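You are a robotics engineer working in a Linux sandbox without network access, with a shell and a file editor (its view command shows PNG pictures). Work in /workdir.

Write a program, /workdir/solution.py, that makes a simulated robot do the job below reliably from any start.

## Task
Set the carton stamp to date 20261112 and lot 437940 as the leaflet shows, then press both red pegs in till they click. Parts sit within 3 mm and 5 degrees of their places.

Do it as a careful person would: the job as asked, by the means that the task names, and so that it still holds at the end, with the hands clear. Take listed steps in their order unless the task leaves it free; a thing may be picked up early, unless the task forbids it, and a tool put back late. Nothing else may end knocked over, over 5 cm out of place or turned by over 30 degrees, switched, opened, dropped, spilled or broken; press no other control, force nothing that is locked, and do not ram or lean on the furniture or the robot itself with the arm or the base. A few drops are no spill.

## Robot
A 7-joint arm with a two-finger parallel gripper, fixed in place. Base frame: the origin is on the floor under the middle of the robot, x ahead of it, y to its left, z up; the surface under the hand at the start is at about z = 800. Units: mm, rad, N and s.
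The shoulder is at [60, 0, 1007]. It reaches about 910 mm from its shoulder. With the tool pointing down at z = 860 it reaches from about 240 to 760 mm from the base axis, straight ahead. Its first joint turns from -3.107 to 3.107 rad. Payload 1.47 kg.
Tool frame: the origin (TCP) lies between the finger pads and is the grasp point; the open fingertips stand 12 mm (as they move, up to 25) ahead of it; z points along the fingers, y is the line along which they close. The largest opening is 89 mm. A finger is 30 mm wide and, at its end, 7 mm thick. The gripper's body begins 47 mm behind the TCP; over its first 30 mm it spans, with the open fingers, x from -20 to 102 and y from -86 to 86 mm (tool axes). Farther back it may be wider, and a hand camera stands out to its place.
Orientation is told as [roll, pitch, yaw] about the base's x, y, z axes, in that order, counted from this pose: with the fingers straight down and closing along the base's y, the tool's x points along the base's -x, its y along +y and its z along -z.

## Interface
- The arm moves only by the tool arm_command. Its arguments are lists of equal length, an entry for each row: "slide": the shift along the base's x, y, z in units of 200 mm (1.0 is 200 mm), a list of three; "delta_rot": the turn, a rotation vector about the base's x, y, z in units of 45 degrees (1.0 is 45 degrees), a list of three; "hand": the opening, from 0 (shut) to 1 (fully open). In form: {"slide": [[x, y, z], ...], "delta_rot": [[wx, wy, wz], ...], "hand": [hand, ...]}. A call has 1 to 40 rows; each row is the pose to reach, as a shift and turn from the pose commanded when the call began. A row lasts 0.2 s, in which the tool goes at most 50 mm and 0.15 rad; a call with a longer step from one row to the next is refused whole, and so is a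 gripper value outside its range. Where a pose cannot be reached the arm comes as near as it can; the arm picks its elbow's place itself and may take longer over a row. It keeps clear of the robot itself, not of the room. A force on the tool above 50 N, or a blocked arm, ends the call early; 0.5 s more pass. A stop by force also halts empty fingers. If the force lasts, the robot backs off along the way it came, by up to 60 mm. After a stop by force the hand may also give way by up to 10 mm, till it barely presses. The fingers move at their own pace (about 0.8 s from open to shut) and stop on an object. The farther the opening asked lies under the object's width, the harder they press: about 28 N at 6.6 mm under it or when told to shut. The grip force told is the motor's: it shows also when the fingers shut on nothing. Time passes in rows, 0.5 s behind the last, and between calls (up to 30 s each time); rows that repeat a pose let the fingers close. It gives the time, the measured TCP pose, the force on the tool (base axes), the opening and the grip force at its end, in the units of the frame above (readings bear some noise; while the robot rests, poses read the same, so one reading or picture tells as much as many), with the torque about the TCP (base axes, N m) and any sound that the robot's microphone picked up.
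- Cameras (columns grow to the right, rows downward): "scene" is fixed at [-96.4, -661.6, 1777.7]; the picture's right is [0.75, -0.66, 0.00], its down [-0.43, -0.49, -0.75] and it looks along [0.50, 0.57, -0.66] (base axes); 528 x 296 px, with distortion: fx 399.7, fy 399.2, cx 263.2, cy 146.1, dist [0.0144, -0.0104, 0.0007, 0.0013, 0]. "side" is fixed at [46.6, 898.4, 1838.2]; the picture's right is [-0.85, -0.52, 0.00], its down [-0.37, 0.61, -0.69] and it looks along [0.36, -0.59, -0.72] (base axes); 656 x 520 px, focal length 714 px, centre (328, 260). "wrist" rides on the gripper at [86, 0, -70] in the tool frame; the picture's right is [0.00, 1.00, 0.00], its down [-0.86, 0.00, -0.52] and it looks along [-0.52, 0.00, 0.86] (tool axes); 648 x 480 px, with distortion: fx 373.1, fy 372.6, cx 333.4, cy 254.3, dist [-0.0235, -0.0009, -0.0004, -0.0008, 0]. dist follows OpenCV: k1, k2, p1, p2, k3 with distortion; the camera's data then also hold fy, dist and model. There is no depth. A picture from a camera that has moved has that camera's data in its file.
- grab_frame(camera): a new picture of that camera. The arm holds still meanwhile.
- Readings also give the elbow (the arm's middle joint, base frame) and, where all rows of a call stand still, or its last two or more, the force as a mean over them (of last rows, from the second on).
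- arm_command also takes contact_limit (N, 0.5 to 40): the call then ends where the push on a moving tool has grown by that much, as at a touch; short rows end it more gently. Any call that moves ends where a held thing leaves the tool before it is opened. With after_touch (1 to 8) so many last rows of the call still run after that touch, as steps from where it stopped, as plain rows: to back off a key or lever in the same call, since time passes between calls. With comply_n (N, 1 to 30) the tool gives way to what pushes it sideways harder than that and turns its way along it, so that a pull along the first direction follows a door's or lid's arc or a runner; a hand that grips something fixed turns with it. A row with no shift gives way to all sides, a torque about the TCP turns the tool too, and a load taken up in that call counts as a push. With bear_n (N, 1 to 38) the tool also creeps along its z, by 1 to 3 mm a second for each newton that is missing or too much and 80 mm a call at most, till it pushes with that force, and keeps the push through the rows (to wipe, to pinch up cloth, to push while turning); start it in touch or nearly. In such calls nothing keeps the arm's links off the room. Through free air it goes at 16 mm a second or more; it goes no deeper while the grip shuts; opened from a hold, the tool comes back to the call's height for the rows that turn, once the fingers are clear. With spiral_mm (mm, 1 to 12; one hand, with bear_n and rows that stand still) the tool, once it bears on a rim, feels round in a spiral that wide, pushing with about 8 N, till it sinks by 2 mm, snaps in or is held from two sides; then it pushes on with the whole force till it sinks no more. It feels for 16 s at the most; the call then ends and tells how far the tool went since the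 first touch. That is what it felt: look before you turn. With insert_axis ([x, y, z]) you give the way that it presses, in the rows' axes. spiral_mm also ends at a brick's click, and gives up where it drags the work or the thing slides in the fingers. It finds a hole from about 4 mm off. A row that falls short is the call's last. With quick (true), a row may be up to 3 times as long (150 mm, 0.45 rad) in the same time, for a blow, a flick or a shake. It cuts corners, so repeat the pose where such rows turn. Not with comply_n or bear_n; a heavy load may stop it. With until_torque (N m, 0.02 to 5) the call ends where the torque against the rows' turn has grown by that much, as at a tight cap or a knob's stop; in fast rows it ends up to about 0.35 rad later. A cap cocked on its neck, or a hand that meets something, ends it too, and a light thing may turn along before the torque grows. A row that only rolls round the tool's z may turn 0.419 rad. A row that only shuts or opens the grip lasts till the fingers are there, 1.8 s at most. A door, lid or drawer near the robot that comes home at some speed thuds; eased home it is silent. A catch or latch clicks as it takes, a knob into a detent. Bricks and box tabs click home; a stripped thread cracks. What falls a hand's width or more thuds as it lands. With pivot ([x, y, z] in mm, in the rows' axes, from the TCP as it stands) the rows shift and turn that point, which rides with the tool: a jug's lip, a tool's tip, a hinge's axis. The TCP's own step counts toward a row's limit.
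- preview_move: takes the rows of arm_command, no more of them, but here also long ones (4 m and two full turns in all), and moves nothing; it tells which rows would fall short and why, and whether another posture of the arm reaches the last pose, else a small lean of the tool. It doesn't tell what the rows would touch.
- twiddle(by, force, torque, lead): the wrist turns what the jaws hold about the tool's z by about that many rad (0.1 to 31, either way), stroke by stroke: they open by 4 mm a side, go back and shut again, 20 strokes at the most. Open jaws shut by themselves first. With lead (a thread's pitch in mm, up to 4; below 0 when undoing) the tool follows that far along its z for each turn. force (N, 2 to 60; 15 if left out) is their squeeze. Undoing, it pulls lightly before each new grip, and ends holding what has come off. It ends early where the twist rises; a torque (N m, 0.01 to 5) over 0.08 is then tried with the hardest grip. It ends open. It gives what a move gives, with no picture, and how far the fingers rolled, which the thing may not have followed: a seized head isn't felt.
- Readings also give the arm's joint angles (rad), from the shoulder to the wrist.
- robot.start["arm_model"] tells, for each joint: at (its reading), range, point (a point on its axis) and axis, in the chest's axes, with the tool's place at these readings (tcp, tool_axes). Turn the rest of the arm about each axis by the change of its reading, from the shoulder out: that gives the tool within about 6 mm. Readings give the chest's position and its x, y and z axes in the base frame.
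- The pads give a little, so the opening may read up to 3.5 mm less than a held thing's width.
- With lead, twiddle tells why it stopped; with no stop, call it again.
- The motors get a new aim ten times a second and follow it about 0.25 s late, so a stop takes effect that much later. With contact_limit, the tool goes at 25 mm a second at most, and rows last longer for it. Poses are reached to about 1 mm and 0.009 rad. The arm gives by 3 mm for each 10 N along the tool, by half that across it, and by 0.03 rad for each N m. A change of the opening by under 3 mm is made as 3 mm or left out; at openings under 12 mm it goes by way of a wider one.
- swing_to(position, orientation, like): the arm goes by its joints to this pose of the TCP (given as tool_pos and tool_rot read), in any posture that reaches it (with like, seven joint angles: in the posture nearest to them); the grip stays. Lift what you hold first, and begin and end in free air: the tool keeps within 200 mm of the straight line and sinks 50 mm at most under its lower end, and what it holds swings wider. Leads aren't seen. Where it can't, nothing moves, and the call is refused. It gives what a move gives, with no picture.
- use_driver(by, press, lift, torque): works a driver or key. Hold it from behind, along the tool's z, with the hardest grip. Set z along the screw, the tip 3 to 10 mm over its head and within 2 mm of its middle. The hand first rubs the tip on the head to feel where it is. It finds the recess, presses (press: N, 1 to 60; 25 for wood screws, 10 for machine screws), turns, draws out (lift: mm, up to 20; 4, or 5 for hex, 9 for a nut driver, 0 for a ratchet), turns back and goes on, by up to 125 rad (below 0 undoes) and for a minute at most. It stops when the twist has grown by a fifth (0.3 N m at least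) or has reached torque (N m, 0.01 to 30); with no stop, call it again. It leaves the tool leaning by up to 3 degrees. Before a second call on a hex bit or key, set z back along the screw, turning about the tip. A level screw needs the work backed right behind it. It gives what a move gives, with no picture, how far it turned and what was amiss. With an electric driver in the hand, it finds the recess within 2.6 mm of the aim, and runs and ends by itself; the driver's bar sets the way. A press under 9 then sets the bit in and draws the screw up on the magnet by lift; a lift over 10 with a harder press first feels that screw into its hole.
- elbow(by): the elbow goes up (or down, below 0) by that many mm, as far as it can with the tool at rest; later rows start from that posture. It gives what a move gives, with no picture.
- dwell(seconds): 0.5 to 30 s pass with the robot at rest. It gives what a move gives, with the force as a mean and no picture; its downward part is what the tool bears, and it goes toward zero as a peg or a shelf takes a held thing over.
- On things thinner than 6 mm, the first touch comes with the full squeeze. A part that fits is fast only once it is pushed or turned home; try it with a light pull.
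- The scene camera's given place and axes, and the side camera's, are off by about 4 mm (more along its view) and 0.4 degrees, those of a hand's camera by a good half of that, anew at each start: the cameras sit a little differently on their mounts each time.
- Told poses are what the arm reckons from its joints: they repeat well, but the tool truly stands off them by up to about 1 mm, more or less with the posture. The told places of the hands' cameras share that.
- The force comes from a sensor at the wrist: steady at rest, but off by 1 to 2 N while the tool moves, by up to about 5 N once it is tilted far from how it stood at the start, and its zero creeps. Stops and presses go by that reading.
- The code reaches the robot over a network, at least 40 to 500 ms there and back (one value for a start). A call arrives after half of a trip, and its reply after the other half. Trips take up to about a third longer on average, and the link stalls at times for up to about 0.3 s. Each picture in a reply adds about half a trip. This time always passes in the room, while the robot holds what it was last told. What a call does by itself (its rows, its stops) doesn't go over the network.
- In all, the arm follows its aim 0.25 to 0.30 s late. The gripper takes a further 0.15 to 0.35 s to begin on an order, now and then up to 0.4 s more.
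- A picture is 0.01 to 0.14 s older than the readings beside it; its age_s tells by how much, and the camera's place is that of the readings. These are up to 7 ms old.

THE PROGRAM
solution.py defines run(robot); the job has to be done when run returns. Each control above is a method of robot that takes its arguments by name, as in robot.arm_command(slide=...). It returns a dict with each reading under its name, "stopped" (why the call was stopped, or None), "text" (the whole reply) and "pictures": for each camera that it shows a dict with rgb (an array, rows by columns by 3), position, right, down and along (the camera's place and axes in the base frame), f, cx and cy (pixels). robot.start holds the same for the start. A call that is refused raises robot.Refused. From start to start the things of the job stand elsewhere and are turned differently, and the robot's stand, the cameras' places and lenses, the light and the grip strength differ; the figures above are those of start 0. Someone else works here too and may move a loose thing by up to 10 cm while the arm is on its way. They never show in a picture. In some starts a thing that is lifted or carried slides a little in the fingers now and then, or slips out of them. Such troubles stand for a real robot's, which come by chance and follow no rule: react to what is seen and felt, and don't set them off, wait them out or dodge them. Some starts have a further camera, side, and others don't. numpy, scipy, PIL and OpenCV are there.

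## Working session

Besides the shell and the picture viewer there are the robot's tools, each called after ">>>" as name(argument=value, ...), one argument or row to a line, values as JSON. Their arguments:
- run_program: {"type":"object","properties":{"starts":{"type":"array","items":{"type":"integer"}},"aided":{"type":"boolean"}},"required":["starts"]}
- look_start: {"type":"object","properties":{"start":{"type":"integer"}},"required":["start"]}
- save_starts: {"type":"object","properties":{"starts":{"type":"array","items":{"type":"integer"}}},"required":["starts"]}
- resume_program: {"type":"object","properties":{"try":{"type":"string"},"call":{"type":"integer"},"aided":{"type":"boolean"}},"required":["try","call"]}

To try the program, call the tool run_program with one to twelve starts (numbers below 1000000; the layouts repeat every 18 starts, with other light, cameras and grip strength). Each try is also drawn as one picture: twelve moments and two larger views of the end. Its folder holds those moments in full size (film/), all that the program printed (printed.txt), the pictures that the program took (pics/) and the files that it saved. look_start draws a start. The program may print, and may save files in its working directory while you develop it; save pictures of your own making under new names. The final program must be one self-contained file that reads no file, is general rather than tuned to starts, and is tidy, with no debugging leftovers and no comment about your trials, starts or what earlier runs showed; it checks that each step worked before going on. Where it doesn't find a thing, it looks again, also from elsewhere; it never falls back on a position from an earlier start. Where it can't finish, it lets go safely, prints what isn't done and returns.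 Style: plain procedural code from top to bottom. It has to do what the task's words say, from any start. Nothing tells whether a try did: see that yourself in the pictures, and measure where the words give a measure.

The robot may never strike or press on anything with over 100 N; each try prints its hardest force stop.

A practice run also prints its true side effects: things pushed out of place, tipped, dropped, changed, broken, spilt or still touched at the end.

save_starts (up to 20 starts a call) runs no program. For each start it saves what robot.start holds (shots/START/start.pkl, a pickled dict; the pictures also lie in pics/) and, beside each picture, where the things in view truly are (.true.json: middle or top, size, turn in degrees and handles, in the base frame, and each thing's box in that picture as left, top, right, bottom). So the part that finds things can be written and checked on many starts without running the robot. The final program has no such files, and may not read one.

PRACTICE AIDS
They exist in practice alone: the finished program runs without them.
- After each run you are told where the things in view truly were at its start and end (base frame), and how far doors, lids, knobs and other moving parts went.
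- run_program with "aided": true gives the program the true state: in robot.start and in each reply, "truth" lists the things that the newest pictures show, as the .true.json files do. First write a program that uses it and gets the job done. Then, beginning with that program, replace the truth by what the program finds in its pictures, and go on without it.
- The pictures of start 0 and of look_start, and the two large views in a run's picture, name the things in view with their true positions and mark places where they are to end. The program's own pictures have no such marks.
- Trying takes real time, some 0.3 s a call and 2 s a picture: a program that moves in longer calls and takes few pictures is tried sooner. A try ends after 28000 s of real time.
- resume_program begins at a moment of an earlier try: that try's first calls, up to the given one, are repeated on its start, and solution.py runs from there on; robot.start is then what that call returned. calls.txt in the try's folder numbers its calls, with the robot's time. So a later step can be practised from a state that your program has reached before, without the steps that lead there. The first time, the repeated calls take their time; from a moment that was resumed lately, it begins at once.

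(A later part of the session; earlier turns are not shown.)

```bash
cd /workdir && sed -n 400,1000p solution.py
```

```text
    The wrist camera's seat on its mount can be fitted too.
    """
    pivot = pose(middle(thing)) @ pose(-axes[:3, 3]) @ axes
    relative = np.linalg.inv(pivot) @ thing.pose
    error = world.camera_error
    spread = np.r_[spread, np.array([3, 3, 3, 0.01, 0.01, 0.01]) * with_camera]
    free = np.diag(spread)[spread > 0]
    state = np.zeros(len(free))

    def misses(state):
        change = state @ free
        thing.pose = pivot @ pose(change[:3], change[3:6]) @ relative
        world.camera_error = error @ pose(change[6:9], change[9:])
        return np.concatenate([(project(view, place(thing.pose, points)) * normal).sum(1) - target
                               for view, (points, normal, target, _) in zip(views, found)])

    for reach in reaches:
        found = [find_edges(view, thing, reach) for view in views]
        strength = np.concatenate([edges[3] for edges in found])
        now = misses(state)
        slopes = np.stack([(misses(state + 0.01 * step) - now) / 0.01 for step in np.eye(len(state))], 1)
        change = np.zeros(len(state))
        for _ in range(5):
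            weight = 0.5 * strength / (1 + ((now + slopes @ change) / (0.2 + reach / 4)) ** 2)
            change = -np.linalg.solve(slopes.T * weight @ slopes + np.eye(len(state)), slopes.T * weight @ now + state)
        state = state + change
        now = misses(state)
    return (strength * (abs(now) < 0.9)).sum() / max(len(now), 20)


# ---------------------------------------------------------------- reading digits

def digit_templates():
    """Each digit's face at every 10 degrees, as normalised rows over a 35 mm square."""
    grid = np.stack(np.meshgrid(np.arange(35) - 17.0, np.arange(35) - 17.0), -1)
    faces, masks = [], []
    for digit in DIGITS:
        face = np.ones((500, 500), np.float32)
        for index, outline in enumerate(outlines(digit)):
            cv2.fillPoly(face, [np.round(outline * 10 + 250).astype(np.int32)], float(index > 1))
        face = cv2.GaussianBlur(face, (0, 0), 8)
        for angle in np.radians(np.arange(0, 360, 10)):
            local = grid @ pose(turn=(0, 0, angle))[:2, :2]
            mask = (abs(local) < (9, 13.5)).all(-1).ravel()
            values = cv2.remap(face, (local * 10 + 250).astype(np.float32), None, cv2.INTER_LINEAR).ravel()
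            values = (values - values[mask].mean()) * mask
            faces.append(values / length(values))
            masks.append(mask)
    return np.array(faces, np.float32), np.array(masks[:36], np.float32)


def match_digits(windows):
    """Correlation of 35 mm windows with every digit at every angle."""
    faces, masks = world.templates
    windows = windows.reshape(len(windows), -1).astype(np.float32)
    count = masks.sum(1)
    spread = np.sqrt(np.maximum(windows ** 2 @ masks.T - (windows @ masks.T) ** 2 / count, 25 * count))
    return (windows @ faces.T).reshape(-1, 10, 36) / spread[:, None]


def standing_blocks(view):
    """Black digits that face up in a view, as (digit, yaw, middle of the face); the red ones are feet."""
    corner = pixel_on_level(view, view.lens[:2, 2], TABLE + 29.5) - (450, 450, 0)
    placed = [thing for thing in things() if thing.pocket or thing is world.held or thing is world.leaflet]
    cream = colour_mask(view, 'block') * (1 - silhouette(view, [view.fingers] + placed, 1))
    cream, red, grey = [flatten(view, image, pose(corner), 1, (900, 900))
                        for image in (255 * cream, 255 * colour_mask(view, 'peg'), view.rgb[..., 0])]
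    ink = (grey < 0.6 * cv2.dilate(grey, np.ones((7, 7), np.uint8))).astype(np.float32)
    cream = cv2.morphologyEx(cream, cv2.MORPH_CLOSE, np.ones((7, 7), np.uint8))
    likely = (cv2.blur(cream, (17, 17)) > 200) & (cv2.blur(ink, (13, 13)) > 0.17) & (cv2.blur(red, (13, 13)) < 12)
    likely &= well_seen(view, corner, 1, 900)
    rows, columns = np.nonzero(likely[17:-17, 17:-17])
    if not len(rows):
        return []
    windows = np.lib.stride_tricks.sliding_window_view(grey, (35, 35))
    scores = np.vstack([match_digits(windows[rows[i:i + 2000], columns[i:i + 2000]]).reshape(-1, 360)
                        for i in range(0, len(rows), 2000)])
    best, result = scores.max(1), []
    while best.max() > 0.72:
        i = best.argmax()
        digit, angle = divmod(scores[i].argmax(), 36)
        result.append((str(digit), np.radians(10 * angle), corner + (columns[i] + 17, rows[i] + 17, 0)))
        best[np.hypot(rows - rows[i], columns - columns[i]) < 16] = 0
    return result


def face_reading(part, views):
    """The digit on a part's head in the views that face it: (digit, turned by half a turn, score)."""
    scores = []
    face = part.pose @ pose((0, 0, 29.5))
    for view in views:
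        sight = camera(view)[:3, 3] - face[:3, 3]
        points = place(face, list(product((-6, 0, 6), (-10, 0, 10), [0])))
        clear = in_picture(view, project(view, points), 3) & ~hidden(view, points)
        if sight @ face[:3, 2] > 0.35 * length(sight) and clear.all():
            grey = flatten(view, view.rgb[..., 1], face @ pose((-19, -19, 0)), 1, (39, 39))
            windows = np.lib.stride_tricks.sliding_window_view(grey, (35, 35)).reshape(-1, 35, 35)
            scores.append(match_digits(windows)[:, :, ::18].max(0))
    if not scores:
        return None, False, 0.0
    scores = np.mean(scores, 0)
    digit, turned = divmod(scores.argmax(), 2)
    return str(digit), bool(turned), scores.max()


# ---------------------------------------------------------------- finding things

def find_frame(views):
    """The frame's rough pose, from its blue LOT block and its brass; None where it doesn't show."""
    lot = np.mean(LOT_BLOCK, 0)
    guesses = [pose(pixel_on_level(view, centre, TABLE + lot[2]), (0, 0, yaw)) @ pose(-lot)
               for view in views
               for centre, _ in blobs(cv2.morphologyEx(colour_mask(view, 'blue'), cv2.MORPH_CLOSE, disc(3)), 12)
               for yaw in np.arange(0, 6.2, np.pi / 18)]
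    guesses = [guess for guess in guesses if length(guess[:2, 3]) < 1100]
    if not guesses:
        return None
    brass = [(x, y, RIM) for x in np.linspace(-116, 116, 13) for y in (2, 53)]
    brass += [(x, y, RIM) for x in (-116, 116) for y in (-53, -35, -15, 15, 35)]
    around = np.array(along_rectangle(-134, 134, -71, 71, 9, 20))[:, :3]
    blue = list(product((-102, -84, -66), (-36, -15), [34]))
    probes = [(brass, 'brass', 1.0), (around, 'brass', -1.0), (blue, 'blue', 0.5)]
    poses, scores = climb(np.array(guesses), gather_evidence(probes, views), (5, 5, 0, 0, 0, 0.06), 20)
    return poses[0] if scores[0] > 0.7 else None


def colours_at(view, points):
    pixels = project(view, points)
    columns, rows = pixels[in_picture(view, pixels, 2) & ~hidden(view, points)].round().astype(int).T
    return list(view.rgb[rows, columns])


def balance_colours(views):
    """Learns the cream of the blocks in this light: roughly from the frame's brass, then from their own faces."""
    points = place(world.frame.pose, list(product(range(-100, 101, 10), (0, 5, 52), [RIM])))
    world.cream = np.median(chroma(np.array([rgb for view in views for rgb in colours_at(view, points)])), 0) - BRASS
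    patch = np.array(list(product((-6, -2, 2, 6), (-6, -2, 2, 6), [0])))
    faces = [rgb for view in views for _, _, face in standing_blocks(view)
             for rgb in sorted(colours_at(view, face + patch), key=itemgetter(1))[-3:]]
    if len(faces) > 10:
        world.cream = np.median(chroma(np.array(faces)), 0)


def calibrate(views):
    """Fits the frame together with the wrist camera's seat on its mount, from several guesses of that seat."""
    start, fits = (world.frame.pose, world.camera_error), []
    for shift in np.vstack([np.zeros(3), 3.5 * np.eye(3), -3.5 * np.eye(3)]):
        world.frame.pose, world.camera_error = start[0], start[1] @ pose(shift)
        for _ in range(3):
            share = refine(world.frame, views, (3, 3, 0, 0, 0, 0.02), (7, 5, 4, 3, 2, 1.5), with_camera=True)
        fits.append((share, world.frame.pose, world.camera_error))
    _, world.frame.pose, world.camera_error = max(fits, key=itemgetter(0))


def table_poses(reaches, yaws):
    return np.array([pose(world.shoulder * (1, 1, 0), (0, 0, bearing)) @ pose((reach, 0, TABLE), (0, 0, yaw))
                     for reach in reaches for bearing in np.arange(-1.2, 2.2, 50 / reach) for yaw in yaws])


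def fit_outline(poses, views, colour, inside, around):
    """Fits a large thing by points that have its colour and points around it that don't."""
    evidence = gather_evidence([(inside, colour, 1.0), (around, colour, -1.0)], views)
    return climb(poses, evidence, (16, 16, 0, 0, 0, 0.07), 40)


def covers(poses, kind, points, depth):
    """At which poses a thing would stand over some of the points by more than a depth."""
    low, high = SHAPES[kind][0, :, :2]
    local = place(np.linalg.inv(poses), points)[..., :2]
    return ((local > low + depth) & (local < high - depth)).all(-1).any(-1)


def find_leaflet(views):
    spread = table_poses(range(560, 1050, 45), np.arange(-2.4, -0.7, 0.2)) @ pose(turn=(-LEAFLET_LEAN, 0, 0))
    inside = list(product(range(-200, 201, 25), [0], (8, 30, 70, 110, 150, 190)))
    around = [(x, -14, -8) for x in range(-200, 201, 25)] + list(product((-224, 224), [0], range(5, 175, 25)))
    rough = fit_outline(spread, views, 'print', inside, around)[0][0]
    leaflet, fits = new_thing('leaflet', rough), []
    for shift in product((0, -10, 10), (0, -10, 10), [0]):
        leaflet.pose = pose(shift) @ rough
        fits.append((refine(leaflet, views, (8, 8, 0, 0, 0, 0.04), (9, 6, 4, 3, 2)), leaflet.pose))
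    share, leaflet.pose = max(fits, key=itemgetter(0))
    world.leaflet = leaflet if share > 0.2 else None


def find_furniture(views):
    """Finds the two boards and the nearer carton, which can't stand where anything else does."""
    spread, world.furniture = table_poses(range(300, 950, 50), np.arange(0, 3.1, 0.35)), []
    for _ in range(2):
        poses, scores = fit_outline(spread, views, 'wood', np.array(along_rectangle(-86, 86, -66, 66, 6, 15))[:, :3],
                                    np.array(along_rectangle(-94, 94, -74, 74, 3, 15))[:, :3])
        if scores[0] > 1.5:
            world.furniture.append(new_thing('board', poses[0]))
        spread = spread[length(spread[:, :2, 3] - poses[0][:2, 3]) > 250]
    taken = [middle(thing) for thing in things() + world.furniture if thing.sure]
    spread = table_poses(range(500, 1050, 55), np.arange(-1.6, 1.7, 0.25))
    poses, scores = fit_outline(
        spread[~covers(spread, 'carton', taken, 50)], views, 'card',
        list(product(range(-235, 236, 47), [2], (12, 90))) + list(product((-235, 235), range(20, 200, 30), [100])),
        list(product(range(-235, 236, 25), [-12], [0])) + list(product((-258, 258), range(0, 200, 30), [100])))
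    likely = poses[(scores > 1.0) & ~covers(poses, 'carton', taken, 0)]
    world.furniture += [new_thing('carton', where) for where in likely[:1]]


def coloured_share(part, view, mask):
    """How much of a part shows, by its colour or its edges, where it should be; None where the view can't tell."""
    points = place(part.pose, list(product((-6, 0, 6), (-9, 0, 9), (8, 17))))
    pixels = project(view, points)
    others = [view.fingers] + [thing for thing in things() if thing is not part and thing.kind != 'frame']
    if not in_picture(view, pixels, 12).all():
        return None
    columns, rows = pixels.round().astype(int).T
    clear = silhouette(view, others, 1)[rows, columns] == 0
    if clear.mean() < 0.6:
        return None
    share = mask[rows, columns][clear].mean()
    return 1.0 if share < 0.35 and part.known and fit_share(part, view) > 0.5 else share


def crossing(sightings):
    """The point nearest to the lines of sight (view, point), and the widest miss."""
    across, aims = [np.diag([0, 0, 0.002])], [sightings[-1][1]]
    for view, point in sightings:
        ray = point - camera(view)[:3, 3]
        across.append(np.eye(3) - np.outer(ray, ray) / (ray @ ray))
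        aims.append(point)
    centre = np.linalg.solve(sum(across), sum(a @ b for a, b in zip(across, aims)))
    return centre, max(length(a @ (centre - b)) for a, b in zip(across, aims))


def fit_share(thing, view):
    """How well a thing fits a view where it is thought to be; it is left there."""
    before = thing.pose
    share = refine(thing, [view], (1, 1, 0, 0, 0, 0.03), (3, 2, 1.5))
    thing.pose = before
    return share


def note_standing_blocks(view):
    for digit, yaw, face in standing_blocks(view):
        tops = [place(part.pose, [(0, 0, 29.5 if part.known else 15)])[0] for part in world.parts]
        near = [part for part, top in zip(world.parts, tops) if part.kind == 'block'
                and length(pixel_on_level(view, project(view, top), face[2]) - face) < (14 if part.known else 24)]
        if any(part.pocket or part is world.held or part.examined and fit_share(part, view) > 0.45 for part in near):
            continue
        block = new_thing('block', pose(face, (0, 0, yaw)) @ pose((0, 0, -29.5)), digit)
        block.sightings = [(view, face)]
        same = [part for part in near if part.digit == digit and length(turn_between(part.pose, block.pose)) < 0.5]
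        if same:
            top, miss = crossing(same[0].sightings[-3:] + block.sightings)
            if miss < 2.5:
                block.sightings = same[0].sightings[-3:] + block.sightings
                block.pose = pose(top, (0, 0, yaw)) @ pose((0, 0, -29.5))
        rivals = [fit_share(part, view) for part in near if part.sure and not same]
        others = [part for part in world.parts if all(part is not other for other in near)]
        before, world.parts = world.parts, others + [block]
        spread = (2, 2, 2, 0.05, 0.05, 0.15) if len(block.sightings) > 1 else (2, 2, 0, 0, 0, 0.15)
        share = refine(block, [seen for seen, _ in block.sightings], spread, (3, 2.5, 2, 1.5))
        block.sure = share > 0.56 and lean(block.pose) < 0.09
        if share < max([0.45] + [rival + 0.1 for rival in rivals]):
            world.parts = before
        elif same:
            vars(same[0]).update(vars(block), failures=same[0].failures)
            world.parts = others + same[:1]


def note_other_parts(view, masks):
    """Adds what has a part's colour and a sharp outline but is no known part; it has yet to be examined."""
    explained = silhouette(view, [view.fingers] + [thing for thing in things() if thing.kind != 'frame'], 3)
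    label = Record(pose=world.frame.pose, boxes=np.array([[(-76, -57, 17), (76, -42, 18)], LOT_BLOCK]))
    reflection = Record(pose=raised(world.frame.pose, -RIM), boxes=world.frame.boxes[:1])
    explained |= silhouette(view, [label], 2) | (silhouette(view, [reflection], 1) > silhouette(view, [world.frame], 0))
    corner = pixel_on_level(view, view.lens[:2, 2], TABLE + 14) - (450, 450, 0)
    steps = cv2.morphologyEx(np.log(view.rgb.astype(np.float32) + 20), cv2.MORPH_GRADIENT, disc(2)).max(2)
< truncated lines 275-308 >
...early otherwise than those before them; half turns don't count."""
    chosen = []
    while len(poses) and len(chosen) < count:
        chosen.append(poses[0])
        poses = poses[abs((poses[:, :3, :3] * poses[0, :3, :3]).sum(1)).min(1) < 0.97]
    return np.array(chosen)


def fit_part(part, starts, views):
    """Fits a part's edges from each start, also end over end, and reads its digit; best first."""
    fits = []
    for part.pose in np.vstack([starts, starts @ pose((0, 0, HEIGHTS[part.kind]), (np.pi, 0, 0))]):
        part.digit = None
        quality = refine(part, views, (3, 3, 3, 0.15, 0.15, 0.15), (6, 4, 3, 2, 1.5))
        digit, turned, score = face_reading(part, views) if part.kind == 'block' else (None, False, 0.0)
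        if score > 0.75:
            part.digit, part.pose = digit, part.pose @ pose(turn=(0, 0, np.pi * turned))
            quality = max(quality, refine(part, views, (1, 1, 1, 0.05, 0.05, 0.05), (3, 2, 1.5)))
        lowest = min(place(part.pose, corners(box))[:, 2].min() for box in part.boxes)
        quality += 0.3 * max(0, score - 0.6) - 0.05 * max(0, TABLE - 1.5 - lowest)
        fits.append(Record(quality=quality, pose=part.pose, digit=part.digit))
    return sorted(fits, key=attrgetter('quality'), reverse=True)


def identify(part, views):
    """Finds the pose of a part that may lie any way from close views of it; False if none fits."""
    centre = middle(part)
    sightings = []
    for view in views:
        others = [view.fingers] + [thing for thing in things() if thing is not part and thing.kind != 'frame']
        mask = cv2.morphologyEx(colour_mask(view, part.kind), cv2.MORPH_CLOSE, disc(5))
        mask = cv2.morphologyEx(mask * (1 - silhouette(view, others, 0.5)), cv2.MORPH_OPEN, disc(5))
        points = [pixel_on_level(view, pixel, centre[2]) for pixel, _ in blobs(mask, 400)]
        sightings += [(view, point) for point in sorted(points, key=lambda p: length(p - centre))[:1]
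                      if length(point - centre) < 45]
    if len(sightings) < 2:
        return False
    centre = crossing(sightings)[0]
    part.boxes, part.digit, part.known, part.sightings = SHAPES[part.kind], None, True, []
    half = np.array([0, 0, 15 if part.kind == 'block' else 17.5])
    inner = np.vstack([corners(box + [[1.3], [-1.3]]) for box in part.boxes]) - half
    probes = gather_evidence([(inner, part.kind, 1.0)], views)
    turns = pose(centre, np.outer(np.arange(0, 6.28, np.pi / 36), (0, 0, 1)))
    starts = []
    for rest in np.pi / 2 * np.array([(0, 0, 0), (2, 0, 0), (1, 0, 0), (0, 1, 0)]):
        level = climb(turns @ pose(turn=rest), probes, (1.5, 1.5, 1.5, 0, 0, 0.08), 20)[0]
        starts += [level[0], climb(level, probes, (1, 1, 1, 0.12, 0.12, 0.08), 20)[0][0]]
    fits = fit_part(part, np.array(starts) @ pose(-half), views)
    if fits[0].quality < 0.7:
        anyhow = pose(centre, Rotation.random(400, world.random).as_rotvec())
        starts = distinct(climb(anyhow, probes, (1.5, 1.5, 1.5, 0.1, 0.1, 0.1), 400)[0], 40)
        fits += fit_part(part, starts @ pose(-half), views)
    best = max(fits, key=attrgetter('quality'))
    part.pose, part.digit = best.pose, best.digit
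    part.sure = part.examined = best.quality > 0.42
    return part.sure


# ---------------------------------------------------------------- the arm

def read_arm_model(start):
    model, chest = start['arm_model'], np.array(start['chest position'])
    axes, turn = np.array(model['axis']), Rotation.from_matrix(np.transpose(model['tool_axes']))
    world.arm = Record(at=np.array(model['at']), axes=axes / length(axes)[:, None], points=model['point'] + chest,
                       tool=pose(model['tcp'] + chest, turn.as_rotvec()))
    world.shoulder = world.arm.points[0]


def forward(joints):
    """Tool poses for rows of joint angles, with the joints' axes and points."""
    arm, moved = world.arm, np.tile(np.eye(4), (len(joints), 1, 1))
    axes, points = [], []
    for angles, at, axis, point in zip(joints.T, arm.at, arm.axes, arm.points):
        axes.append(moved[:, :3, :3] @ axis)
        points.append(place(moved, [point])[:, 0])
        moved = moved @ pose(point, np.outer(angles - at, axis)) @ pose(-point)
    return moved @ arm.tool, np.stack(axes, 1), np.stack(points, 1)


def inverse(tools, slack=0):
    """Joint angles with the elbow up for tool poses, and which poses are within easy reach, or slack mm past it."""
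    tools = np.reshape(tools, (-1, 4, 4))
    wrist = tools[:, :3, 3] - 200 * tools[:, :3, 2] - world.shoulder
    joints = np.tile([0, 0.4, 0, 1.5, 0, 1.1, 0], (len(tools), 1))
    joints[:, 0] = np.arctan2(wrist[:, 1], wrist[:, 0])
    joints[:, 6] = joints[:, 0] - np.arctan2(tools[:, 1, 1], tools[:, 0, 1]) - np.pi / 2
    free = [0, 1, 3, 4, 5, 6]
    for _ in range(14):
        reached, axes, points = forward(joints)
        miss = np.c_[tools[:, :3, 3] - reached[:, :3, 3], 200 * turn_between(reached, tools)]
        slopes = np.concatenate([np.cross(axes, reached[:, None, :3, 3] - points), 200 * axes], 2)[:, free]
        step = np.linalg.solve(slopes @ slopes.transpose(0, 2, 1) + 40 * np.eye(6), slopes @ miss[..., None])[..., 0]
        joints[:, free] += step / np.maximum(1, abs(step).max(1, keepdims=True) / 0.6)
        joints[:, :6] = np.clip(joints[:, :6], [-2.5, -1, 0, 0.3, -2.2, 0.1], [2.5, 1.9, 0, 2.95, 2.2, 2.6])
    joints[:, 6] = (joints[:, 6] + np.pi) % (2 * np.pi) - np.pi
    stretch = length(points[:, 5] - points[:, 0])
    bent = (stretch < 641 + slack) & (joints[:, 5] > 0.3 - slack / 100) & (abs(joints[:, 6]) < 2.7 + slack / 100)
    return joints, bent & (length(miss) < 1)


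def within_reach(tools, slack=0):
    """Like inverse, but the poses also have to be reached from straight above."""
    tools = np.reshape(tools, (-1, 4, 4))
    joints, easy = inverse(np.vstack([tools, raised(tools, HOVER)]), slack)
    return joints[:len(tools)], easy[:len(tools)] & easy[len(tools):]


def bearing_of(where):
    return np.arctan2(where[1, 3] - world.shoulder[1], where[0, 3] - world.shoulder[0])


def note(reply):
    world.reply = reply
    world.clicked |= any(sound in (reply.get('heard') or '') for sound in ('snap', 'click'))
    world.tool = pose(reply['tool_pos'], Rotation.from_euler('xyz', reply['tool_rot']).as_rotvec()) @ DOWN
    if world.held:
        world.held.pose = world.tool @ world.grip


def look():
    view = make_view(world.robot.grab_frame(camera='wrist')['pictures']['wrist'])
    world.tool = view.pose @ np.linalg.inv(world.mount)
    view.fingers = finger_shape(world.tool, world.reply['grip_width'])
    if world.held:
        world.held.pose = world.tool @ world.grip
    return view


def between(start, end, step):
    """Poses from after start to end, at most step mm and 0.14 rad apart."""
    shift, turn = end[:3, 3] - start[:3, 3], turn_between(start, end)
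    count = int(max(length(shift) / step, length(turn) / 0.14)) + 1
    shares = np.arange(1, count + 1)[:, None] / count
    return list(pose(start[:3, 3] + shares * shift, shares * turn) @ pose(-start[:3, 3]) @ start)


def follow(way, step=40, **options):
    """Moves along straight lines through the poses; False if the tool was stopped or fell short."""
    base = world.tool
    rows = [row for start, end in zip([base] + list(way), way) for row in between(start, end, step)]
    rows = np.array(rows + rows[-1:] * (step > 15))
    for first in range(0, len(rows), 40):
        part = rows[first:first + 40]
        note(world.robot.arm_command(slide=((part[:, :3, 3] - base[:3, 3]) / 200).tolist(),
                                     delta_rot=(turn_between(base, part) / (np.pi / 4)).tolist(),
                                     hand=[world.opening / 89] * len(part), **options))
        base = part[-1]
        if world.reply['stopped'] or length(world.tool[:3, 3] - base[:3, 3]) > 5:
            return False
    return True


def settle(goal):
    """Takes out what the tool still stands off a pose."""
    for _ in range(2):
        if length(world.tool[:2, 3] - goal[:2, 3]) > 0.4 or length(turn_between(world.tool, goal)) > 0.012:
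            follow([goal])


def shift_aim(step):
    """Shifts the pose that the arm aims at, whatever holds the tool back."""
    note(world.robot.arm_command(slide=np.outer((0.5, 1), step / 200).tolist(), delta_rot=[[0, 0, 0]] * 2,
                                 hand=[world.opening / 89] * 2))


def ease_off(rest):
    """Gives way till the tool barely presses; the arm is springy, so the tool itself stays."""
    for _ in range(6):
        push = world.reply['force'] - rest
        if length(push) > 3:
            shift_aim(push * (0.2, 0.2, 0.45))


def set_opening(opening):
    world.opening = opening
    note(world.robot.arm_command(slide=[[0, 0, 0]], delta_rot=[[0, 0, 0]], hand=[opening / 89]))


# ---------------------------------------------------------------- keeping clear

def to_cells(points):
    return np.round((points[..., :2] - MAP_CORNER) / MAP_CELL).astype(np.int32)


def height_map(without=None, grow=0):
    """The top of everything on the table but one thing, grown or shrunk sideways.

    Of the frame, only the LOT block can be left out.
    """
    heights = np.full(MAP_SIZE[::-1], TABLE + 2, np.float32)
    solids = [place(thing.pose, corners(box + [[-0.8], [0.8]])) for thing in world.furniture + things()
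              for box in (thing.boxes if thing is not without else thing.boxes[:thing.kind == 'frame'])]
    for points in sorted(solids, key=lambda points: points[:, 2].max()):
        cv2.fillConvexPoly(heights, cv2.convexHull(to_cells(points)), float(points[:, 2].max()))
    return (cv2.dilate if grow > 0 else cv2.erode)(heights, disc(abs(grow) / MAP_CELL))


def free_room(part):
    """How far each cell of the table is from anything but the part."""
    return cv2.distanceTransform((height_map(part) < TABLE + 3).astype(np.uint8), cv2.DIST_L2, 5) * MAP_CELL


def surface_points(box, spacing):
    steps = [np.linspace(low, high, int((high - low) / spacing) + 2) for low, high in zip(*box)]
    grid = np.array(list(product(*steps)))
    return grid[((grid == box[0]) | (grid == box[1])).any(1)]


def hand_points(opening, gap=0):
    """Points on the gripper, its camera and the wrist, in the tool's frame, as the fingers open by a gap."""
    key = round(opening), round(gap)
    if key not in world.hands:
        spread = 52 + (opening + gap) / 2
        body = np.array([[(-25, -spread, -80), (25, spread, -45)], [(-25, -54, -150), (40, 54, -45)],
                         [(-60, -20, -121), (-25, 20, -78)], [(40, -19, -101), (111, 19, -63)],
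                         [(-42, -42, -190), (42, 42, -150)], [(-62, -62, -310), (62, 62, -190)]], float)
        fingers = np.vstack([finger_shape(None, width).boxes for width in (opening - 3, opening + gap)])
        world.hands[key] = np.vstack([surface_points(box, 5) for box in fingers]
                                     + [surface_points(box, 11) for box in body[:4]]
                                     + [surface_points(box, 22) for box in body[4:]])
    return world.hands[key]


def clearance(tools, points, heights):
    """The least height of the tool's points over what is under them."""
    points = place(tools, points)
    cells = to_cells(points).clip(0, np.array(MAP_SIZE) - 1)
    return (points[..., 2] - heights[cells[..., 1], cells[..., 0]]).min()


def withdrawn(tool, level):
    """The pose raised to a level, and drawn toward the robot as far as its reach asks."""
    if level <= tool[2, 3]:
        return tool
    inward = (world.shoulder - tool[:3, 3]) * (1, 1, 0)
    options = pose(np.outer(np.arange(0, 200, 10), inward / length(inward))) @ raised(tool, level - tool[2, 3])
    return options[inverse(options)[1].argmax()]


def joint_way(start, end):
    return forward(np.linspace(start, end, int(abs(end - start).max() / 0.03) + 2))[0]


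def swing(goal, joints):
    """Goes to a pose by the joints, or by rows along the same way where that is refused."""
    turn = Rotation.from_matrix((goal @ DOWN)[:3, :3]).as_euler('xyz')
    try:
        note(world.robot.swing_to(position=goal[:3, 3].tolist(), orientation=turn.tolist(), like=joints.tolist()))
    except world.robot.Refused:
        return follow([*joint_way(np.array(world.reply['joint angles']), joints)[3::3], goal])
    return not world.reply['stopped'] and length(world.tool[:3, 3] - goal[:3, 3]) < 6


def travel(goal):
    """Goes to a pose in free air, as high over the table as the way needs; False if it isn't reached.

    The empty hand swings, which also sets the elbow right; a held part is carried low and slowly.
    """
    heights = height_map(world.held, 12)
    points = hand_points(max(world.opening, world.reply['grip_width']))
    if world.held:
        points = np.vstack([points] + [place(world.grip, surface_points(box, 8)) for box in world.held.boxes])
    lowest = min(world.tool[2, 3], goal[2, 3])
    for lift in (0, 15, 35, 60, 90, 130, 180, 240, 310):
        start, end = withdrawn(world.tool, lowest + lift), withdrawn(goal, lowest + lift)
        joints = inverse([start, end])[0]
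        if world.held:
            way = joint_way(*joints)
            way[:, 2, 3] = np.linspace(start[2, 3], end[2, 3], len(way))
            if clearance(way, points, heights) > 6:
                gaps = np.maximum(length(np.diff(way[:, :3, 3], axis=0)) / 28,
                                  length(turn_between(way[:-1], way[1:])) / 0.135).cumsum()
                marks = np.searchsorted(gaps, np.arange(0.8, gaps[-1], 0.8))
                return follow([start] * (start is not world.tool) + list(way[marks]) + [end, goal], 35)
        elif start is world.tool or clearance(joint_way(*joints), points, heights) > 8:
            if start is not world.tool:
                follow([start])
            if clearance(joint_way(np.array(world.reply['joint angles']), joints[1]), points, heights) > 8:
                return swing(end, joints[1]) and (end is goal or follow([goal]))
    return False


# ---------------------------------------------------------------- planning grasps

def grasps_round(centre, size, extra, inserts=False, shunned=np.zeros((0, 3))):
    """Ways to hold a box across its y with the fingers off the shunned points; less cover by the pads costs more."""
    filling = place(centre, size * np.array(list(product(np.arange(-0.45, 0.5, 0.1), repeat=3))))
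    width, face, grasps = size[1], size[0] * size[2], []
    for angle in np.radians(np.arange(-180, 180, 10)):
        aimed = centre @ pose(turn=(0, angle, 0)) @ DOWN
        inside, outside = place(np.linalg.inv(aimed), filling), place(np.linalg.inv(aimed), shunned)
        for side, depth in product((0, -4.5, 4.5, -9, 9), (-3.5, -1, 1.3, 3.5, 6, 9)):
            area = face * np.mean((abs(inside[:, 0] - side) < 14) & (inside[:, 2] < depth))
            touched = (abs(outside[:, 0] - side) < 15.5) & (outside[:, 2] < depth + 0.5)
```

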